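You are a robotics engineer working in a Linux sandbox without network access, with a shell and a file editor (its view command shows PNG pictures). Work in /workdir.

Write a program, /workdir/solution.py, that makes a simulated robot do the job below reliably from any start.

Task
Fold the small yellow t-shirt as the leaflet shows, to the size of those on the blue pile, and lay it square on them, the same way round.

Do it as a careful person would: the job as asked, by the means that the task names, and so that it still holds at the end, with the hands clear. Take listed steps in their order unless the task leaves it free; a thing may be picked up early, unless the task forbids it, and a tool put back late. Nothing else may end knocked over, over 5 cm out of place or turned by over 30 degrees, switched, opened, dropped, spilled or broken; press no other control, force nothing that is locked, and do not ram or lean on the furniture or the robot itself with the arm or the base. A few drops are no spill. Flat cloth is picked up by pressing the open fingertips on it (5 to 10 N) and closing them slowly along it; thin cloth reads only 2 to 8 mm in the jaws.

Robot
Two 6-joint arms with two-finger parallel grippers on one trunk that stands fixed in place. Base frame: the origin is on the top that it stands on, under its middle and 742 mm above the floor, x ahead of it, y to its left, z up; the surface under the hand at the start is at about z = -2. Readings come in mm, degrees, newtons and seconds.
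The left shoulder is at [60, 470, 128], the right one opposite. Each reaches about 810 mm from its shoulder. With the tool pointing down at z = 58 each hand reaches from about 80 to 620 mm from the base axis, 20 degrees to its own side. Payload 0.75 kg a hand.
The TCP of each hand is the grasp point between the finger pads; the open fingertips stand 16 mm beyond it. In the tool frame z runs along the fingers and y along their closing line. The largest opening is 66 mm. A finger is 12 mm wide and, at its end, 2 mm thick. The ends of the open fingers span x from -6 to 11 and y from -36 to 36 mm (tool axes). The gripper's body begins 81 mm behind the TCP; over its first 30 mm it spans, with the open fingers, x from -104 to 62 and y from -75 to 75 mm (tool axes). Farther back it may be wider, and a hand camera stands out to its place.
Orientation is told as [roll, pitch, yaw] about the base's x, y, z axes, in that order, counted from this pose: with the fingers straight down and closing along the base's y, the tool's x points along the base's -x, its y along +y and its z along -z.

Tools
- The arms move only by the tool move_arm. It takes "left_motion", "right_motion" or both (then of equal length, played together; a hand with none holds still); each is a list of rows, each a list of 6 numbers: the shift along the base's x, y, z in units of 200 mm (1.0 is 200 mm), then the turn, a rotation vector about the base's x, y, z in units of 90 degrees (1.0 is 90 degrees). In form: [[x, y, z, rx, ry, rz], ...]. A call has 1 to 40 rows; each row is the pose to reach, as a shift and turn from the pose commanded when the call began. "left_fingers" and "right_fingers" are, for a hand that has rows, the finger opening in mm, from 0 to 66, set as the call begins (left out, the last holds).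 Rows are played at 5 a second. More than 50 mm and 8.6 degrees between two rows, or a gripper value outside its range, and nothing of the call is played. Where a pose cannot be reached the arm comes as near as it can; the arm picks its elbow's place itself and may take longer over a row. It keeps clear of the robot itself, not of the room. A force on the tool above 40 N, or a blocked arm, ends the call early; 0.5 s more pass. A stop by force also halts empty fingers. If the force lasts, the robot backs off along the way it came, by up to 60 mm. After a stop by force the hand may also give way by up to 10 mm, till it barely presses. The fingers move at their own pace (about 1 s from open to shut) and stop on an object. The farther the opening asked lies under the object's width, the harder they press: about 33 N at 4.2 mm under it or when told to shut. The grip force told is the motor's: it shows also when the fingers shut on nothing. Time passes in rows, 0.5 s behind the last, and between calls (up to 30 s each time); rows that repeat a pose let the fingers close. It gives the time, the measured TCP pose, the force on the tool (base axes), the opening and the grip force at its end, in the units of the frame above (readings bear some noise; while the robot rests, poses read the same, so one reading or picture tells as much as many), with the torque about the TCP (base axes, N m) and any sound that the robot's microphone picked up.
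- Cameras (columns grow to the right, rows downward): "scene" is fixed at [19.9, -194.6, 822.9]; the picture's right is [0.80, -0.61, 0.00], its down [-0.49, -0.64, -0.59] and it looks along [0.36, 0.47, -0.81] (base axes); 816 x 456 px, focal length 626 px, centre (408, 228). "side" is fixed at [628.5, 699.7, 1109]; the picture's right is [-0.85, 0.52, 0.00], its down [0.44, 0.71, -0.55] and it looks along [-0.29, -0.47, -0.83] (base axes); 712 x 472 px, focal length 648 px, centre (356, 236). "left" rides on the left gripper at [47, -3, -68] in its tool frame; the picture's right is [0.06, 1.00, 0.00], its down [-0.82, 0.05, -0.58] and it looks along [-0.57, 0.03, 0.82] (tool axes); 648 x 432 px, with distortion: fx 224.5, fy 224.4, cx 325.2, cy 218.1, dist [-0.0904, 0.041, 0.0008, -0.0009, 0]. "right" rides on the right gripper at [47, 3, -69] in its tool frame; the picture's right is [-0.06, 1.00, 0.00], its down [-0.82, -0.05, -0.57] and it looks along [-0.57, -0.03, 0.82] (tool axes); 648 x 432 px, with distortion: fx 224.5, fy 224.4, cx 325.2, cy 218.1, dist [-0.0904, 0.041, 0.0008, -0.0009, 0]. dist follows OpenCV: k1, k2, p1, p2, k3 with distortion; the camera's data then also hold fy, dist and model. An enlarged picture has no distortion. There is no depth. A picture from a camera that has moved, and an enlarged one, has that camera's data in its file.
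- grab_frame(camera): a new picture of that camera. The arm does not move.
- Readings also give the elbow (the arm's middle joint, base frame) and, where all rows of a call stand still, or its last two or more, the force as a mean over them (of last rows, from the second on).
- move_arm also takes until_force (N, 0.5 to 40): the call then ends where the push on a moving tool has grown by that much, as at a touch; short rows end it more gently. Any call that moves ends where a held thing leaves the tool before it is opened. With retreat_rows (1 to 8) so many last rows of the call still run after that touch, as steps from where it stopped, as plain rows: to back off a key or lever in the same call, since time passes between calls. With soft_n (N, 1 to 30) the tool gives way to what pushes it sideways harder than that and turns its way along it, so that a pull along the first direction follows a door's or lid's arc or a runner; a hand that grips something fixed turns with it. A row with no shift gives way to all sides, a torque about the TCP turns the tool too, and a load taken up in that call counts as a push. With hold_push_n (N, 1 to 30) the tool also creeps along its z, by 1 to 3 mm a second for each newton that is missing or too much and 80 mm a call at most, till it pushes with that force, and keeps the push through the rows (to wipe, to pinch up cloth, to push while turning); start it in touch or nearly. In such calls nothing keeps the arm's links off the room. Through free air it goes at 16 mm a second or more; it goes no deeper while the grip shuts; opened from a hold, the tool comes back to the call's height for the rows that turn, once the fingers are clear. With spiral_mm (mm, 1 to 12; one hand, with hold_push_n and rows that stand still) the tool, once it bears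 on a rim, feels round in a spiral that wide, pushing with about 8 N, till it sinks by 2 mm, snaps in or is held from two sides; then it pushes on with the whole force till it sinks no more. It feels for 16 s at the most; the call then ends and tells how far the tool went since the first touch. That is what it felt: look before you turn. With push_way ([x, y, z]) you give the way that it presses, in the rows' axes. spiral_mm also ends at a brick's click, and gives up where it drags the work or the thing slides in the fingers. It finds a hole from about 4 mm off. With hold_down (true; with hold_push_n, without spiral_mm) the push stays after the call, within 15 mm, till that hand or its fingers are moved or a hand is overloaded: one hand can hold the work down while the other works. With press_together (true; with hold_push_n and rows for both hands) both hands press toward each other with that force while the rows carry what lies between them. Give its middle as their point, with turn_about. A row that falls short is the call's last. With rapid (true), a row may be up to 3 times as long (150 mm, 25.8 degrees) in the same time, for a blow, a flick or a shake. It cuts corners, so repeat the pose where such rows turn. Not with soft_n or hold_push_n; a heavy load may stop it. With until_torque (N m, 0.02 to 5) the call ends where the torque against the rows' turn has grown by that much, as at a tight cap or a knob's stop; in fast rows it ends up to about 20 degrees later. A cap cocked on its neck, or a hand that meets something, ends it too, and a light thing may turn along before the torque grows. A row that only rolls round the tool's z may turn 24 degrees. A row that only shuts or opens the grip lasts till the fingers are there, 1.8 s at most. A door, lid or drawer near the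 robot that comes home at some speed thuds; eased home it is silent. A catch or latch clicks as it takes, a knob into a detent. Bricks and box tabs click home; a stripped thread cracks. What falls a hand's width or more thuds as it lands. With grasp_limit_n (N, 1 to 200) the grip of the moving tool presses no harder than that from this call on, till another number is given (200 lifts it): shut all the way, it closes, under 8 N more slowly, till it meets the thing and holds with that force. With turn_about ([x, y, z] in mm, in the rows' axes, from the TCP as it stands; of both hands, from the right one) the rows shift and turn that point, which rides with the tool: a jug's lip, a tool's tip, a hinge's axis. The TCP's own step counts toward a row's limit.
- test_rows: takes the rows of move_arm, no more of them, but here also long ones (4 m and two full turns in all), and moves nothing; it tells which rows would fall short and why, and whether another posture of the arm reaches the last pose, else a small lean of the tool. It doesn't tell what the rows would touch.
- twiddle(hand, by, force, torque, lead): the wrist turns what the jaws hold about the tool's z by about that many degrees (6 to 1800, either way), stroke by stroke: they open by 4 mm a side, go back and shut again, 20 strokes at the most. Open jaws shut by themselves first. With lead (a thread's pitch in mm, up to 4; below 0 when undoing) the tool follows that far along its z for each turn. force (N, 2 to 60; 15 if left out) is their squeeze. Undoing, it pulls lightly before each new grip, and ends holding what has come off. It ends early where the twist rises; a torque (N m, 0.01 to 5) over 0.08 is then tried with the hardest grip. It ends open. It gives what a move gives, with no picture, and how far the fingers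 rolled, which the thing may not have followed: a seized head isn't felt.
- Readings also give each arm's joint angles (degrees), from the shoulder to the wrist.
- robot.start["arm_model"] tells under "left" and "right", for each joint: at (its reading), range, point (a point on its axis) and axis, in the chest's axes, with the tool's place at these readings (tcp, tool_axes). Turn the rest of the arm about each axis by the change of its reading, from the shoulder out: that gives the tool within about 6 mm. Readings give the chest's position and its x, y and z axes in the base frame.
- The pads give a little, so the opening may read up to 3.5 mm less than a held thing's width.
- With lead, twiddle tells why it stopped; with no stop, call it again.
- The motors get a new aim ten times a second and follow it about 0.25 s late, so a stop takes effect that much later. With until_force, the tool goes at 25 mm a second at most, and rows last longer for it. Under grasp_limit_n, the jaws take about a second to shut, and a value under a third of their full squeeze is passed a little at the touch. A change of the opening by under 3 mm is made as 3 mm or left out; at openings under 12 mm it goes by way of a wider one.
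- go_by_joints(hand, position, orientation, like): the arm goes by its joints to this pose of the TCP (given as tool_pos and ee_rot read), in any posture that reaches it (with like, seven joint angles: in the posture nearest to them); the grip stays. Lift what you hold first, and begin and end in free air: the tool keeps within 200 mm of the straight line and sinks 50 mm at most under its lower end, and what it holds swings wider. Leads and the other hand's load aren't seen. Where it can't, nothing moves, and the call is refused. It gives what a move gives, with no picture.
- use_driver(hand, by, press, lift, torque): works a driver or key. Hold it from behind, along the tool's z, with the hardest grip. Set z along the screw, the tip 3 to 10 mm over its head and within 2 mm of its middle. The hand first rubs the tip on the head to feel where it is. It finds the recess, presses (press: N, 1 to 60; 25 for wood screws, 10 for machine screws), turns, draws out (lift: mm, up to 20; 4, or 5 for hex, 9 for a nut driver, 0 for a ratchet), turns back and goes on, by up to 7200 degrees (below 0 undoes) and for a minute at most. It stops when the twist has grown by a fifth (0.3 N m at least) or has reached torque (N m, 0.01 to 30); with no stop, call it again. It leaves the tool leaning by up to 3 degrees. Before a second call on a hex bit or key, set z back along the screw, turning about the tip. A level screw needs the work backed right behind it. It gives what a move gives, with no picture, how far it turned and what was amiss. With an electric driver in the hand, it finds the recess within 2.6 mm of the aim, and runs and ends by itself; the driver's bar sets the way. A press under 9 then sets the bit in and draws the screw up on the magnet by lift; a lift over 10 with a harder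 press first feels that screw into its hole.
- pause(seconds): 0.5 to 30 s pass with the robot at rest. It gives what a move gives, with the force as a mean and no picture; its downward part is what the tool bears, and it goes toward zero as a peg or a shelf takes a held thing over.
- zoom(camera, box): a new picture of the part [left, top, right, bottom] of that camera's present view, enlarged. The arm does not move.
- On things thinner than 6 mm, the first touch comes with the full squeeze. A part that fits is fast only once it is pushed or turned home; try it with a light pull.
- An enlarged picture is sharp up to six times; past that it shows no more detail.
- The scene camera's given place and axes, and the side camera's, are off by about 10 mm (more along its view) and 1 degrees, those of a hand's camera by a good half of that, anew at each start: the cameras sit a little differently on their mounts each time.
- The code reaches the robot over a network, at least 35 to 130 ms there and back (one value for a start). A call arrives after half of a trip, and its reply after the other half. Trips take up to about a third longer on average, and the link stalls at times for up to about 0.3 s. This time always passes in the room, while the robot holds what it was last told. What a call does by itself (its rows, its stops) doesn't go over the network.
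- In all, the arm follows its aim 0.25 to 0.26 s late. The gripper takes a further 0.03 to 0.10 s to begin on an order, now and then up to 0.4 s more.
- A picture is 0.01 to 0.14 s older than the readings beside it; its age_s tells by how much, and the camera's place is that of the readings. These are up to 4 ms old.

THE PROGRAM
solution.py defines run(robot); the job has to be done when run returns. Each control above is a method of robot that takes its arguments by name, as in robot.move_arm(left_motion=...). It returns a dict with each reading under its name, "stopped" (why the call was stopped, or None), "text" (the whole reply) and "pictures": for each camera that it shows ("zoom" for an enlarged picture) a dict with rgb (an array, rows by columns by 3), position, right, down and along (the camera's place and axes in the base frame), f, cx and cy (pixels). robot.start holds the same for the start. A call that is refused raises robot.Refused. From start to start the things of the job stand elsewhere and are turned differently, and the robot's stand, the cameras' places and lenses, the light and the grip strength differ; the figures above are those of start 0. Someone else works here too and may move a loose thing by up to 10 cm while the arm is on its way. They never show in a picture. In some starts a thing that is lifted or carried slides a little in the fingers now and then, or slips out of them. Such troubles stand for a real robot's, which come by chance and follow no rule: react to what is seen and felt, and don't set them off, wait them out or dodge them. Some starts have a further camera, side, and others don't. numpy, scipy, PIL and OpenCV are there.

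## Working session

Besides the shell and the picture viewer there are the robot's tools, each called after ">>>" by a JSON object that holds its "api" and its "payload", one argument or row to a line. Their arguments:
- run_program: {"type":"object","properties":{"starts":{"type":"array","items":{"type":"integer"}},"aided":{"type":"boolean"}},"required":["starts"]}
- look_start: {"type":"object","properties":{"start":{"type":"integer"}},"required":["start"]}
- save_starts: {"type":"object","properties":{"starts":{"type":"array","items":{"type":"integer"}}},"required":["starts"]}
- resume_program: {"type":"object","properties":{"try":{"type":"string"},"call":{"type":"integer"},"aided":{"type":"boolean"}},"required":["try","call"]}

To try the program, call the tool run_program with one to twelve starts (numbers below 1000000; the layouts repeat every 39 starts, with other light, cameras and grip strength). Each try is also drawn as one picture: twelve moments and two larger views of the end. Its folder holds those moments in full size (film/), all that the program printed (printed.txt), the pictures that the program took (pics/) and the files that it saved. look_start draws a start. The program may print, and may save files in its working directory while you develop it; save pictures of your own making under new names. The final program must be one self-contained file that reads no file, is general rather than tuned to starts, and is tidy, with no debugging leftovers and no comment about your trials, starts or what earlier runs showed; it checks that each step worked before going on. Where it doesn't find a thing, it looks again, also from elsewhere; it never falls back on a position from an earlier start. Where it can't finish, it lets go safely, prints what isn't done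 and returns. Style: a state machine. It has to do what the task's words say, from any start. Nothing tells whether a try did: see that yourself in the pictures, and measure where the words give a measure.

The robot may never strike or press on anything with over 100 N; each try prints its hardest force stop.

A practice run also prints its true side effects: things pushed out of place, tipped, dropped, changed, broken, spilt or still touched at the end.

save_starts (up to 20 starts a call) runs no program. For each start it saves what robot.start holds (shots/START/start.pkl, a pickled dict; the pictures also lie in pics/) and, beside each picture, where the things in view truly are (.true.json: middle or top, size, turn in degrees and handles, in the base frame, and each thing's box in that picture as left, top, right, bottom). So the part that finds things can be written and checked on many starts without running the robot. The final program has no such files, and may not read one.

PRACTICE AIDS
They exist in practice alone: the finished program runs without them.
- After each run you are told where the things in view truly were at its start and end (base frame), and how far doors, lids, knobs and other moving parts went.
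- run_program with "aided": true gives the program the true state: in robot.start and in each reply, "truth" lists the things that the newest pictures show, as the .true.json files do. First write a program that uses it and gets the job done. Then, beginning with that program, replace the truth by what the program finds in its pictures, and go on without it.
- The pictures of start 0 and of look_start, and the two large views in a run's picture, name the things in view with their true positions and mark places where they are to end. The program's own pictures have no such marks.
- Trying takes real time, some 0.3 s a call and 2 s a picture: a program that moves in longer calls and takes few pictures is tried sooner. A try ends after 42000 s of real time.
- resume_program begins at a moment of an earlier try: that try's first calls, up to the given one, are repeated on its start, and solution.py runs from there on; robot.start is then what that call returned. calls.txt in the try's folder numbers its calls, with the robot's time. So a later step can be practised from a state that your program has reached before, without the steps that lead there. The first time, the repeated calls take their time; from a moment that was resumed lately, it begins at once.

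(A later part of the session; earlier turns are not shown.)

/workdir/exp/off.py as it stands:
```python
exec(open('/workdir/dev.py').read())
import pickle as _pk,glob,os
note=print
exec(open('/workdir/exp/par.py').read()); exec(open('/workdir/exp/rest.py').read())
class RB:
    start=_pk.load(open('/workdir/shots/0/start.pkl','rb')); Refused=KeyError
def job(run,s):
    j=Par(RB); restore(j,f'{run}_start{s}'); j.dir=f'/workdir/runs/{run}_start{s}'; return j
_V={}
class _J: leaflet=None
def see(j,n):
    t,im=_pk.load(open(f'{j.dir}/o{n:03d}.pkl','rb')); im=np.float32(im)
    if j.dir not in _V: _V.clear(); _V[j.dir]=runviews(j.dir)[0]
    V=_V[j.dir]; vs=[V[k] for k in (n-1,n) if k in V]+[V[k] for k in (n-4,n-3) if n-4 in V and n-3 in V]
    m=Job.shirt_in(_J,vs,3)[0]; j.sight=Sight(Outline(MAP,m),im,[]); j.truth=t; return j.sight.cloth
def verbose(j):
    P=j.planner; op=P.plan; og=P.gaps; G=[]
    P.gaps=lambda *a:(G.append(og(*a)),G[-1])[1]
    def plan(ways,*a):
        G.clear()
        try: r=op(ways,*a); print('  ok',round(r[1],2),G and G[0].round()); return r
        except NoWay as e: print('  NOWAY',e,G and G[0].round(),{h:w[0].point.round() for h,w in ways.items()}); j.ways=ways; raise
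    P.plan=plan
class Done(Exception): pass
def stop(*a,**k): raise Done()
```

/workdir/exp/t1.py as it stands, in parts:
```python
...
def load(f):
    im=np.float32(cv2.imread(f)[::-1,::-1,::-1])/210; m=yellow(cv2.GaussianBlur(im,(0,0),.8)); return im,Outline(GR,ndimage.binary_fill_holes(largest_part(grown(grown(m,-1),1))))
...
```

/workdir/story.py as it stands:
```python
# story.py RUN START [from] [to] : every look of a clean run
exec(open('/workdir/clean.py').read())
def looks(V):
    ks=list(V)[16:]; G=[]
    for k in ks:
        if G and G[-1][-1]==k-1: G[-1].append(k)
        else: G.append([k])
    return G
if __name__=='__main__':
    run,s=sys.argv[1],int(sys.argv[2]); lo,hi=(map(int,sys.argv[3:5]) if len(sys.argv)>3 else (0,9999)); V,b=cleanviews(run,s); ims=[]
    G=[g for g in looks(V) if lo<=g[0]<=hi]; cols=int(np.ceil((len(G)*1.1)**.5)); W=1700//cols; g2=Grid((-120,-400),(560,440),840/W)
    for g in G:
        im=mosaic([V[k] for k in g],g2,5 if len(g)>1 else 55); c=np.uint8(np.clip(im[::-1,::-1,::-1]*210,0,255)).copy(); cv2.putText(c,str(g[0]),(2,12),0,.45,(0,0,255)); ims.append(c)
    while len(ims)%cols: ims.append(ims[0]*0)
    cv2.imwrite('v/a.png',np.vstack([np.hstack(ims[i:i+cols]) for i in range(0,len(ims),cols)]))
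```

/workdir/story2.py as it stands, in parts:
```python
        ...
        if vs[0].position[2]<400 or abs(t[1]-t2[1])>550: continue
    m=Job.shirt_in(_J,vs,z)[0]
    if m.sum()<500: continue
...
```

```bash
cd /workdir && grep -n "sooner = \|cuffs = \[" src_0*/80_job.py | cut -c1-220; cat folds.py; cat exp/par.py | head -80; sed -n 1,60p runs/028_start1604/notes.txt | cut -c1-160 | tail -5; grep -v "^#" runs/028_start1604/notes.txt | cut -c1-200 | head -60
```

```text
src_023/80_job.py:509:            sooner = 2 * (miss @ way) + move.shortening * (heading(ridge) @ way) ** 2
src_023/80_job.py:588:        cuffs = [Move(*mirrored(point, high, 10, 40), shortening=66)
src_024/80_job.py:509:            sooner = 2 * (miss @ way) + move.sleeve * (0.13 * (reach - 450) + 9 * (thickness - 3))
src_024/80_job.py:589:        cuffs = [Move(*over(point, high, 10, 0.63), sleeve=True)
src_025/80_job.py:510:            sooner = 60 if hand in askew else move.sleeve * (0.13 * (reach - 450) + 9 * (thickness - 3))
src_025/80_job.py:593:        cuffs = [Move(*over(point, high, 10, 0.63), sleeve=True)
src_026/80_job.py:511:            sooner = 60 if hand in askew else move.sleeve * (0.13 * (reach - 450) + 9 * (thickness - 3))
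src_026/80_job.py:594:        cuffs = [Move(*over(point, high, 10, 0.63), sleeve=True)
src_027/80_job.py:524:            sooner = 60 if hand in askew else move.sleeve * (0.09 * (reach - 450) + 9 * (thickness - 3))
src_027/80_job.py:613:        cuffs = [Move(*over(point, high, 10, 0.63), sleeve=True)
src_028/80_job.py:532:            sooner = 60 if hand in askew else move.sleeve * (0.09 * (reach - 450) + 9 * (thickness - 3))
src_028/80_job.py:624:        cuffs = [Move(*over(point, high, 10, 0.63), sleeve=True)
src_029/80_job.py:532:            sooner = 60 if hand in askew else move.sleeve * (0.09 * (reach - 450) + 9 * (thickness - 3))
src_029/80_job.py:624:        cuffs = [Move(*over(point, high, 10, 0.63), sleeve=True)
# folds.py RUN..: for each side fold: grips in the true frame, and the half widths that came of it
exec(open('/workdir/exp/off.py').read())
def edge(c,F,side,us):
    u,v=F.local(c.rim).T
    return np.array([(side*v[abs(u-x)<8]).max(initial=0) for x in us])
def frame(c,t,angle,side,half):
    """through the neck, and half from the edge opposite to side at the hem"""
    F=Frame(t['neck'][:2],angle)
    for _ in range(4): F=Frame(F.origin,F.angle+side*(edge(c,F,-side,[-360])[0]-half)/360)
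    return Frame(F.place((-415,0)),F.angle)
US=(45,130,220,300,370); rows=[]; D=[]
for run in sys.argv[1:]:
  for d in sorted(glob.glob(f'runs/{run}_*')):
    L=pickle.load(open(d+'/log.pkl','rb'))
    if not os.path.exists(d+'/cal.pkl'): continue
    e=pickle.load(open(d+'/cal.pkl','rb'))[0]; ns=sorted(int(f[-7:-4]) for f in glob.glob(d+'/o*.pkl')); n=0; fl=[]
    for l in open(d+'/notes.txt'):
        if l[0]=='#': n=int(l.split()[0][1:])
        if l.startswith('ROUND') and 'fold_side' in l: fl.append(n)
    class j: dir=d
    for f in fl:
        k=ns.index(f); done=0; half=158
        for a,b in zip(ns[k:k+5],ns[k+1:k+6]):
            c0=see(j,a); t0=j.truth; c1=see(j,b); t1=j.truth; P=[]
            for nm,kw,o in L[a:b]:
                if nm=='move_arm' and all(o[h+'_gripper_width']<12 for h in HANDS): P.append([forward(h,inverse(h,*read_pose(o,h))+e[h][:6]) for h in HANDS]); w=[o[h+'_gripper_width'] for h in HANDS]
            if not P or done==2: continue
            ang=bearing(np.array(t0['neck'][:2])-np.mean(t0['own_corners'][:2],0)[:2]); side=np.sign(Frame(t0['neck'][:2],ang).local([p for p,A in P[0]])[:,1].sum())
            F=frame(c0,t0,ang,side,half); G=frame(c1,t1,F.angle,side,half); o=np.argsort([F.local(p)[0] for p,A in P[0]])
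            jaw=lambda A:int(side*wrap(2*(bearing(A[:,1])-F.angle-np.pi/2))/2/DEG)
            r=edge(c1,G,side,US); half=edge(c1,G,side,[55])[0]; done+=1
            tx=' '.join('%s(%3d %3d j%3d)>(%3d %3d j%3d z%2d) w%.1f'%('LR'[i],*(F.local(P[0][i][0])*[1,side]),jaw(P[0][i][1]),*(F.local(P[-1][i][0])*[1,side]),jaw(P[-1][i][1]),P[-1][i][0][2]-P[0][i][0][2],w[i]) for i in o)
            cor=[(X.local(t['own_corners'][:2])*[1,side]) for X,t in((F,t0),(G,t1))]; i=cor[0][:,1].argmax(); sl=(F.local(t0['own_corners'][2:])*[1,side]); 
            D.append(dict(run=run,s=d[-4:],done=done,mir=F.along[0]>0,r=r,slid=(-side*F.local(G.origin)[1],-side*F.local(t1['neck'])[1]),H=[dict(h=i,g=F.local(P[0][i][0])*[1,side],l=F.local(P[-1][i][0])*[1,side],j=jaw(P[0][i][1]),z=P[-1][i][0][2]-P[0][i][0][2],reach=norm(P[0][i][0][:2]-SHOULDER[HANDS[i]][:2]),tow=-side*F.across@unit(SHOULDER[HANDS[i]][:2]-P[0][i][0][:2]),lean=-side*F.across@P[-1][i][1][:2,2],lean0=-side*F.across@P[0][i][1][:2,2],l1=F.local(P[1][i][0])*[1,side],z1=P[1][i][0][2]-P[0][i][0][2],w=w[i]) for i in o]))
            rows.append((done,'%d %s/%3d %s tip %3d corner %3d>%3d slid %2d %2d'%(done,d[-4:],a,tx,sl[:,1].max(),cor[0][i,1],cor[1][i,1],-side*F.local(G.origin)[1],-side*F.local(t1['neck'])[1]),np.int_(r)))
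for r in sorted(rows,key=lambda r:r[0]): print(*r[1:])
pickle.dump(D,open('/tmp/folds.pkl','wb'))


class Par(Job):
    STEREO=False
    def snap(s):
        note('  tools',*[(np.int_(100*s.arms.pose(h)[1][:,2]),np.int_(100*s.arms.pose(h)[1][:,1])) for h in HANDS]); note('  on pile',[np.int_([*s.pile.frame.local(s.hands.tips(h)),s.hands.tips(h)[2]-s.pile_top]) for h in HANDS])
    def blk(s,name,b,ref=None,*more):
        note('BLOCK',name,np.int_(b.frame.origin if ref is None else ref.local(b.frame.origin)),round(wrap(b.frame.angle-(ref.angle if ref else 0))/DEG,1),np.int_(b[1:]),*more)
    def profile(s,name,frame,us):
        u,v=frame.local(s.sight.cloth.rim).T
        note('NOTE',name,*[np.int_([f(v[abs(u-x)<6],initial=0) for x in us]) for f in (np.max,np.min)],np.int_([u.min(),u.max()]),'neck',s.neck(frame))
    def find_folded(s):
        try: return Job.find_folded(s)
        finally: s.profile('side %s'%np.int_(s.folded),s.hem,(10,60,130,200,270,330,380))
    def make_way(s,*a):
        f=s.hem; r=Job.make_way(s,*a); g=s.hem
        if r: note('NOTE slide',np.int_(f.origin),round(f.angle/DEG),'to',np.int_(g.origin),round(g.angle/DEG))
        return r
    def check_packet(s):
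        n=Job.check_packet(s); s.blk('packet',s.packet,None,n.__name__); return n
    def look_at_pile(s):
        Job.look_at_pile(s); note('NOTE pile',*s.blue(),np.int_(s.pile[1:]))
    def blue(s):
        return np.int_([*middle_of(s.pile),s.pile.frame.angle/DEG]),*[np.int_([*t['centre'][:2],t['yaw']+90]) for t in sorted(getattr(s.robot,'truth',[]),key=lambda t:-t['centre'][2]) if 'blue' in t['name']]
    def check_pile(s):
        try: n=Job.check_pile(s)
        finally: s.show(s.sight.image)
        s.blk('laid',s.packet,s.pile.frame,'collar',find_collar(s.sight.image,s.packet),*s.blue(),[round(t['top_z']-s.pile_top) for t in s.robot.truth if 'yellow' in t['name']],n.__name__)
        if s.STEREO and n in(s.finish,s.take_off): s.stereo()
        return n
    def stereo(s):
        m=at_height(middle_of(s.pile),s.pile_top+20); h='left' if m[1]>0 else 'right'; k=0
        g=s.sight.views[0].hand
        with contextlib.suppress(Trouble):
            for d in (at_height(-45*s.pile.frame.along,-110.),at_height(90*s.pile.frame.along,0.)):
                q=shifted(g,s.arms.joints(g),d)
                if s.planner.clearance(g,body(g,q,OPEN))>12: s.hands.go({g:[q]}); s.hands.view(g); note('  stereo near')
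        for hand,lean,to,yaw in [(OTHER[h],55,0,180)]:
            az=azimuth(hand,m); A=tool_axes(az+yaw*DEG,lean*DEG,az+to*DEG)
            for A in (A,A@spin(2,np.pi)):
                q=inverse(hand,m-A@([47,0,-84]+270*np.array([-0.14,0,0.99])),A)
                if joint_room(q)>0.03 and s.planner.clearance(hand,body(hand,q,OPEN))>15:
                    with contextlib.suppress(Trouble):
                        s.hands.travel({hand:[q],OTHER[hand]:[parked(OTHER[hand])]},OPEN); s.hands.view(hand); note('  stereo',hand,lean); break
#52 pic right
  truth own [[106, 91, 0], [168, 91, -1], [162, 18, -2], [176, 210, -1]] neck [219.0, 98.0, -1.0] open 0.22 top 62.0 {}
ROUND 1 area 30629 like 0.0 len None print None -> string_out
#53 69.7s/129 rows 7 l:[177 206  39] F[0.7 0.1 0.9] w35.9/0 r:[ 288 -418  262] F[1.9 0.5 1.7] w65.5/0 
#54 71.1s/136 rows 4 l:[173 204   1] F[0.  0.1 1.8] w35.9/0 
NOTE pile [  -6 -200  -13] [  -6 -202  -12] [ -10 -217  -15] [216 177   5   5]
places {'rope': (array([228.,  -4.]), 188, np.float64(0.0)), 'spread': (array([ 204., -280.]), 5, np.float64(8.8)), 'flat': (array([312., 212.]), 200, np.float64(16.5))} level {'left': np.float64(-3.0
places {'rope': (array([252.,  -4.]), 0, np.float64(0.0)), 'spread': (array([180.,  -4.]), 0, np.float64(0.0)), 'flat': (array([480., 104.]), 180, np.float64(0.1))} level {'left': np.float64(-3.041841
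places {'rope': (array([252.,  -4.]), 0, np.float64(0.0)), 'spread': (array([180.,  -4.]), 0, np.float64(0.0)), 'flat': (array([480., 104.]), 180, np.float64(0.1))} level {'left': np.float64(-3.041841
  truth own [[106, 91, 0], [168, 91, -1], [162, 18, -2], [176, 210, -1]] neck [219.0, 98.0, -1.0] open 0.22 top 62.0 {}
ROUND 1 area 30629 like 0.0 len None print None -> string_out
  truth own [[207, 81, 19], [192, 64, -1], [275, -35, 0], [256, 430, 1]] neck [291.0, 201.0, 0.0] open 0.42 top 37.0 {}
ROUND 2 area 53703 like 0.0 len [190.8 268.5] print False -> spread_by_ends
  truth own [[477, 161, 0], [483, -156, -1], [195, -252, 9], [179, 242, 8]] neck [268.0, -2.0, 4.0] open 0.75 top 21.0 {}
ROUND 3 area 107172 like 0.99 len [314.4 250.5] print False -> lay_by_hem
  truth own [[483, 260, 6], [475, -54, 2], [190, -87, 2], [173, 283, -2]] neck [63.0, 114.0, -1.0] open 0.94 top 31.0 {}
ROUND 4 area 137637 like 0.96 len [434.  204.2] print False -> fold_side
  truth own [[487, 245, 7], [478, 58, 16], [188, 82, 32], [176, 281, -2]] neck [65.0, 105.0, -1.0] open 0.72 top 33.0 {}
NOTE side [1] [85 87 87 87 86 86 85] [-153 -156 -154 -153 -177 -197 -167] [ -4 435] neck 10.0
NOTE slide [492  84] 176 to [494  -9] 181
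  truth own [[479, 154, 7], [485, -35, 15], [194, -34, 31], [153, 232, 2]] neck [69.0, -19.0, -1.0] open 0.74 top 33.0 {}
NOTE side [1] [85 87 88 87 87 87 87] [-154 -158 -155 -154 -202 -238 -172] [ -5 430] neck 2.0
  truth own [[486, 18, 15], [483, -23, 15], [194, -22, 32], [138, 45, 19]] neck [68.0, -4.0, -1.0] open 0.5 top 40.0 {}
NOTE side [ 1 -1] [80 81 84 83 83 84 85] [-81 -80 -83 -84 -82 -84 -83] [ -3 432] neck 2.0
NOTE slide [495  -3] 179 to [487 -11] 179
  truth own [[480, 8, 15], [476, -33, 16], [187, -20, 32], [123, 42, 17]] neck [61.0, -1.0, -1.0] open 0.5 top 32.0 {}
NOTE side [ 1 -1] [80 80 85 84 83 84 84] [-83 -81 -83 -84 -83 -85 -85] [ -4 431] neck 0.0
NOTE slide [488 -14] 177 to [520 -22] 177
NOTE pile [  -6 -201  -13] [  -6 -202  -12] [ -10 -217  -15] [216 178   5   6]
  truth own [[145, 30, 12], [143, -20, 13], [235, -23, 24], [169, 36, 13]] neck [108.0, -3.0, -1.0] open 0.27 top 36.0 {}
BLOCK packet [336 -12] 175.3 [234 172   3   3] carry_to_pile
  truth own [[93, -182, 48], [68, -233, 48], [-31, -210, 55], [62, -173, 49]] neck [89.0, -233.0, 48.0] open 0.23 top 85.0 {}
BLOCK laid [15 -3] 3.4 [207 180   2   4] collar -8 [  -5 -199  -15] [  -6 -202  -13] [ -10 -217  -15] [55] uncurl
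  truth own [[93, -183, 47], [69, -234, 48], [-31, -210, 55], [63, -173, 49]] neck [90.0, -233.0, 41.0] open 0.24 top 84.0 {}
BLOCK laid [16 -4] 2.6 [205 179   2   3] collar -6 [  -5 -198  -15] [  -6 -202  -13] [ -10 -217  -15] [54] square_up
  truth own [[85, -188, 47], [59, -237, 49], [-42, -207, 51], [55, -175, 49]] neck [72.0, -238.0, 44.0] open 0.24 top 79.0 {}
BLOCK laid [0 0] -1.3 [211 176   5   8] collar -4 [  -6 -197  -14] [  -6 -202  -13] [ -10 -217  -15] [49] finish
```

```bash
cd /workdir && sed -e "s/D.append(dict(run=run,/D.append(dict(a=a,b=b,G=(G.origin,G.angle),side=side,tip0=sl[sl[:,1].argmax()],tip1=(G.local(t1['own_corners'][2:])*[1,side])[sl[:,1].argmax()],run=run,/" folds.py > /tmp/folds2.py && time python3 /tmp/folds2.py 023 024 025 026 027 028 > /tmp/folds.txt; python3 - <<'EOF'
import pickle,numpy as np
np.set_printoptions(precision=2,suppress=True,linewidth=200)
D=[d for d in pickle.load(open('/tmp/folds.pkl','rb')) if d['done']==2 and abs(d['H'][1]['j'])>40 and not d['mir']]
for d in sorted(D,key=lambda d:d['H'][1]['l'][1]):
    h=d['H'][1]; print(d['run'],d['s'],d['b'],'grip',np.int_(h['g']),'end',np.int_(h['l']),'j',h['j'],'z %d w %.1f'%(h['z'],h['w']),'tip',np.int_(d['tip0']),np.int_(d['tip1']),'r',np.int_(d['r']),'slid',np.int_(d['slid']))
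EOF
```

```text
028 1599 143 grip [420  37] end [ 430 -139] j 82 z 1 w 3.1 tip [298 -58] [180  81] r [  0 296 414 296 160] slid [139 139]
023 1430 149 grip [312 238] end [315  17] j -60 z 11 w 4.5 tip [322 245] [326  19] r [86 90 84 77 70] slid [-18  28]
024 1463 171 grip [320 249] end [324  21] j -60 z 7 w 2.8 tip [333 251] [339  21] r [95 95 90 84 78] slid [-25  32]
024 1455 415 grip [320 205] end [319  21] j -46 z 6 w 3.4 tip [328 248] [333  36] r [81 87 81 74 73] slid [-23  23]
025 1504 319 grip [294 241] end [295  21] j -77 z 11 w 2.6 tip [309 239] [306  16] r [92 90 83 78 74] slid [ -9 -16]
024 1444 157 grip [319 242] end [310  22] j -49 z 13 w 2.9 tip [337 252] [297 -14] r [87 87 82 72 67] slid [-19  -5]
024 1463 303 grip [341 203] end [342  23] j -46 z 9 w 2.2 tip [339 193] [358  38] r [95 93 88 82 80] slid [-7  0]
023 1414 142 grip [311 233] end [306  25] j -64 z 14 w 3.9 tip [323 247] [320  19] r [97 91 83 77 75] slid [-16   4]
027 1592 231 grip [302 239] end [309  26] j -75 z 21 w 4.2 tip [316 234] [324  21] r [81 79 78 77 78] slid [-14  -6]
024 1448 373 grip [326 235] end [322  29] j -62 z 13 w 3.3 tip [341 249] [329  23] r [93 89 79 71 68] slid [-23  15]
023 1428 174 grip [317 235] end [322  29] j -60 z 17 w 3.1 tip [325 250] [299  27] r [89 87 85 84 84] slid [-13   0]
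023 1422 351 grip [312 230] end [313  30] j -61 z 16 w 2.9 tip [330 240] [321  30] r [93 88 89 87 84] slid [-11  -2]
024 1455 155 grip [306 228] end [309  32] j -47 z 6 w 3.9 tip [312 238] [343  24] r [82 83 80 77 77] slid [-20  14]
025 1495 264 grip [320 240] end [312  33] j -66 z 17 w 3.0 tip [325 247] [317  34] r [97 97 93 88 88] slid [-11  -7]
027 1567 445 grip [311 199] end [316  34] j -61 z 20 w 2.8 tip [311 237] [337  66] r [74 70 72 73 80] slid [-23  -1]
027 1593 327 grip [324 246] end [337  34] j -45 z 16 w 2.9 tip [334 244] [339  19] r [78 80 80 81 85] slid [-18 -12]
025 1493 145 grip [316 233] end [313  34] j -49 z 17 w 3.8 tip [320 247] [322  26] r [74 78 78 75 72] slid [-14 -20]
024 1474 256 grip [335 162] end [335  35] j -66 z 12 w 3.4 tip [318 164] [351  84] r [88 83 75 85 62] slid [-9 -1]
024 1467 155 grip [320 240] end [323  36] j -60 z 16 w 4.0 tip [331 247] [319  29] r [89 85 81 78 81] slid [-21   9]
023 1422 143 grip [282 209] end [287  36] j -46 z 16 w 3.2 tip [273 199] [291  44] r [85 85 85 85 90] slid [-11  -3]
024 1448 160 grip [309 238] end [309  37] j -64 z 11 w 4.0 tip [325 249] [325  33] r [99 91 79 73 69] slid [-17   7]
028 1632 150 grip [318 242] end [326  41] j -45 z 16 w 2.7 tip [322 245] [319  19] r [84 87 81 83 84] slid [-17 -22]
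026 1524 164 grip [305 235] end [318  42] j -73 z 25 w 3.7 tip [315 244] [334  42] r [75 73 75 79 83] slid [-16  -9]
025 1504 144 grip [316 247] end [319  43] j -62 z 15 w 2.6 tip [333 247] [322  36] r [102  98  93  89  87] slid [-16 -12]
027 1575 594 grip [327 198] end [328  43] j -77 z 18 w 3.8 tip [314 174] [333  30] r [90 79 71 67 63] slid [ -8 -10]
027 1585 162 grip [298 234] end [310  43] j -59 z 26 w 3.1 tip [302 229] [323  33] r [84 83 82 82 81] slid [-16  -8]
028 1635 140 grip [310 244] end [307  44] j -48 z 20 w 2.9 tip [326 248] [314  34] r [101 102  99  96  94] slid [-12 -14]
025 1520 357 grip [311 212] end [315  44] j -61 z 18 w 2.9 tip [320 247] [332  67] r [83 79 79 79 77] slid [-12 -12]
025 1495 123 grip [324 237] end [322  50] j -64 z 19 w 2.6 tip [334 251] [327  53] r [106  96  91  89  89] slid [-18  -5]
025 1485 157 grip [306 196] end [313  51] j -61 z 20 w 4.7 tip [295 226] [312  86] r [81 80 78 86 72] slid [-17  -2]
028 1618 313 grip [318 233] end [330  52] j -59 z 25 w 2.8 tip [339 240] [349  50] r [73 79 84 90 97] slid [-22  -3]
028 1604 141 grip [307 244] end [321  52] j -44 z 21 w 2.6 tip [324 248] [344  47] r [76 83 85 88 90] slid [-11 -15]
025 1492 159 grip [308 240] end [315  52] j -47 z 21 w 2.9 tip [323 244] [335  42] r [99 98 94 95 93] slid [-22 -12]
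025 1486 276 grip [331 200] end [335  54] j -47 z 20 w 3.1 tip [297 188] [321  80] r [91 87 82 77 76] slid [-17 -12]
025 1520 167 grip [306 243] end [316  55] j -74 z 17 w 3.2 tip [325 250] [325  55] r [100  98  96  98 101] slid [-12 -12]
028 1627 175 grip [314 247] end [325  55] j -59 z 16 w 2.6 tip [323 248] [330  47] r [83 86 90 92 93] slid [-13 -13]
028 1618 114 grip [307 246] end [309  58] j -48 z 23 w 2.4 tip [318 243] [315  45] r [99 94 93 96 93] slid [-15 -15]
027 1593 157 grip [320 244] end [322  58] j -47 z 16 w 2.3 tip [327 250] [316  43] r [103 106 103 102 105] slid [-11 -16]
024 1474 148 grip [327 146] end [336  59] j -62 z 12 w 3.0 tip [302 161] [271 115] r [ 70  73  93 108  64] slid [-26  -6]
024 1451 359 grip [301 195] end [307  60] j -61 z 12 w 3.6 tip [276 200] [298  74] r [102 101  93  89  77] slid [-18   9]
027 1591 380 grip [329 171] end [334  60] j -63 z 14 w 2.7 tip [316 227] [323 123] r [ 82  77  69 124  73] slid [-23  -2]
027 1575 184 grip [294 185] end [301  60] j -61 z 20 w 3.5 tip [279 205] [306 102] r [84 83 80 97 78] slid [-14  -1]
027 1591 201 grip [324 162] end [326  61] j -63 z 19 w 2.6 tip [297 210] [311 115] r [ 91  83  79 123  71] slid [-18  -2]
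027 1567 171 grip [323 193] end [334  61] j -59 z 16 w 3.6 tip [304 157] [340  58] r [83 83 83 78 83] slid [-13  -9]
026 1548 167 grip [296 228] end [300  61] j -46 z 24 w 3.2 tip [303 232] [316  63] r [104 102  97  94  94] slid [ -8 -10]
023 1435 170 grip [293 192] end [303  63] j -59 z 5 w 4.3 tip [307 175] [311  38] r [84 86 85 85 90] slid [ -7 -19]
026 1529 151 grip [317 182] end [323  63] j -61 z 25 w 2.9 tip [303 233] [314 107] r [ 94  91  83 119  80] slid [-13  -2]
027 1588 419 grip [316 190] end [319  63] j -47 z 21 w 3.0 tip [290 206] [304  71] r [83 67 71 80 75] slid [-25 -10]
028 1614 157 grip [320 199] end [331  64] j -59 z 20 w 4.6 tip [308 208] [308  82] r [90 93 94 93 95] slid [-5 -3]
028 1630 171 grip [318 168] end [320  65] j -62 z 22 w 3.7 tip [288 218] [283 107] r [ 93  85  84 103  80] slid [-25  -5]
027 1574 179 grip [323 199] end [330  65] j -46 z 18 w 3.6 tip [296 196] [334  65] r [95 90 86 84 86] slid [-15 -11]
026 1552 158 grip [320 181] end [330  65] j -60 z 19 w 2.7 tip [318 247] [336 126] r [ 78  79  79 113  78] slid [-19  -3]
023 1404 149 grip [318 163] end [326  65] j -61 z 13 w 3.0 tip [283 210] [294 126] r [ 71  73  72 130  71] slid [-12  -4]
028 1614 643 grip [331 182] end [336  66] j -62 z 19 w 3.9 tip [326 188] [333  78] r [87 89 85 85 85] slid [-12  -9]
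027 1595 457 grip [300 210] end [303  67] j -47 z 19 w 5.3 tip [292 195] [309  58] r [102  85  87  86  84] slid [-15 -10]
028 1627 385 grip [327 197] end [339  67] j -44 z 17 w 2.6 tip [327 177] [342  76] r [80 81 83 85 81] slid [-20 -11]
026 1528 188 grip [319 174] end [329  68] j -60 z 24 w 4.7 tip [297 234] [331 130] r [ 79  78  86 116  90] slid [-15   2]
028 1634 144 grip [314 240] end [321  69] j -45 z 24 w 2.4 tip [323 247] [329  59] r [104 100  97  97  98] slid [-18 -14]
024 1443 380 grip [326 153] end [337  70] j -73 z 10 w 3.0 tip [288 213] [284 133] r [ 68  71  69 132  73] slid [-16   0]
028 1599 452 grip [309 208] end [326  72] j -58 z 23 w 3.7 tip [305 238] [328  95] r [ 91  95  95 101 106] slid [-9 -4]
024 1443 170 grip [335 150] end [343  74] j -62 z 15 w 3.8 tip [324 244] [293 148] r [ 85  91  92 149  98] slid [-21  -5]
026 1521 532 grip [354 134] end [360  80] j -62 z 21 w 2.4 tip [308 191] [315 167] r [ 96  96  95 170 107] slid [-10   9]
025 1489 285 grip [330 149] end [340  83] j -60 z 27 w 5.8 tip [292 228] [312 167] r [ 68  73  88 162  79] slid [-28   0]
026 1521 166 grip [333 150] end [339  86] j -75 z 23 w 3.6 tip [296 219] [274 157] r [ 80  82  84 153  94] slid [-26   3]
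026 1552 406 grip [330 180] end [345  88] j -72 z 20 w 3.6 tip [309 151] [322  84] r [79 85 87 90 94] slid [-13  -5]
real	4m56.900s
user	4m12.861s
sys	0m26.991s
```

```bash
cd /workdir && sed -i 's/^    m=Job.shirt_in(_J,vs,z)\[0\]/    if len(g)>1 and R and len(R[-1][0])>1 and g[0]-R[-1][0][0]<=7: continue\n&/' story2.py && python3 story2.py 029 1636; cp v/a.png v/b.png; python3 story2.py 029 1640; cp v/a.png v/c.png; python3 story2.py 029 1643
```

```text
(no output)
```

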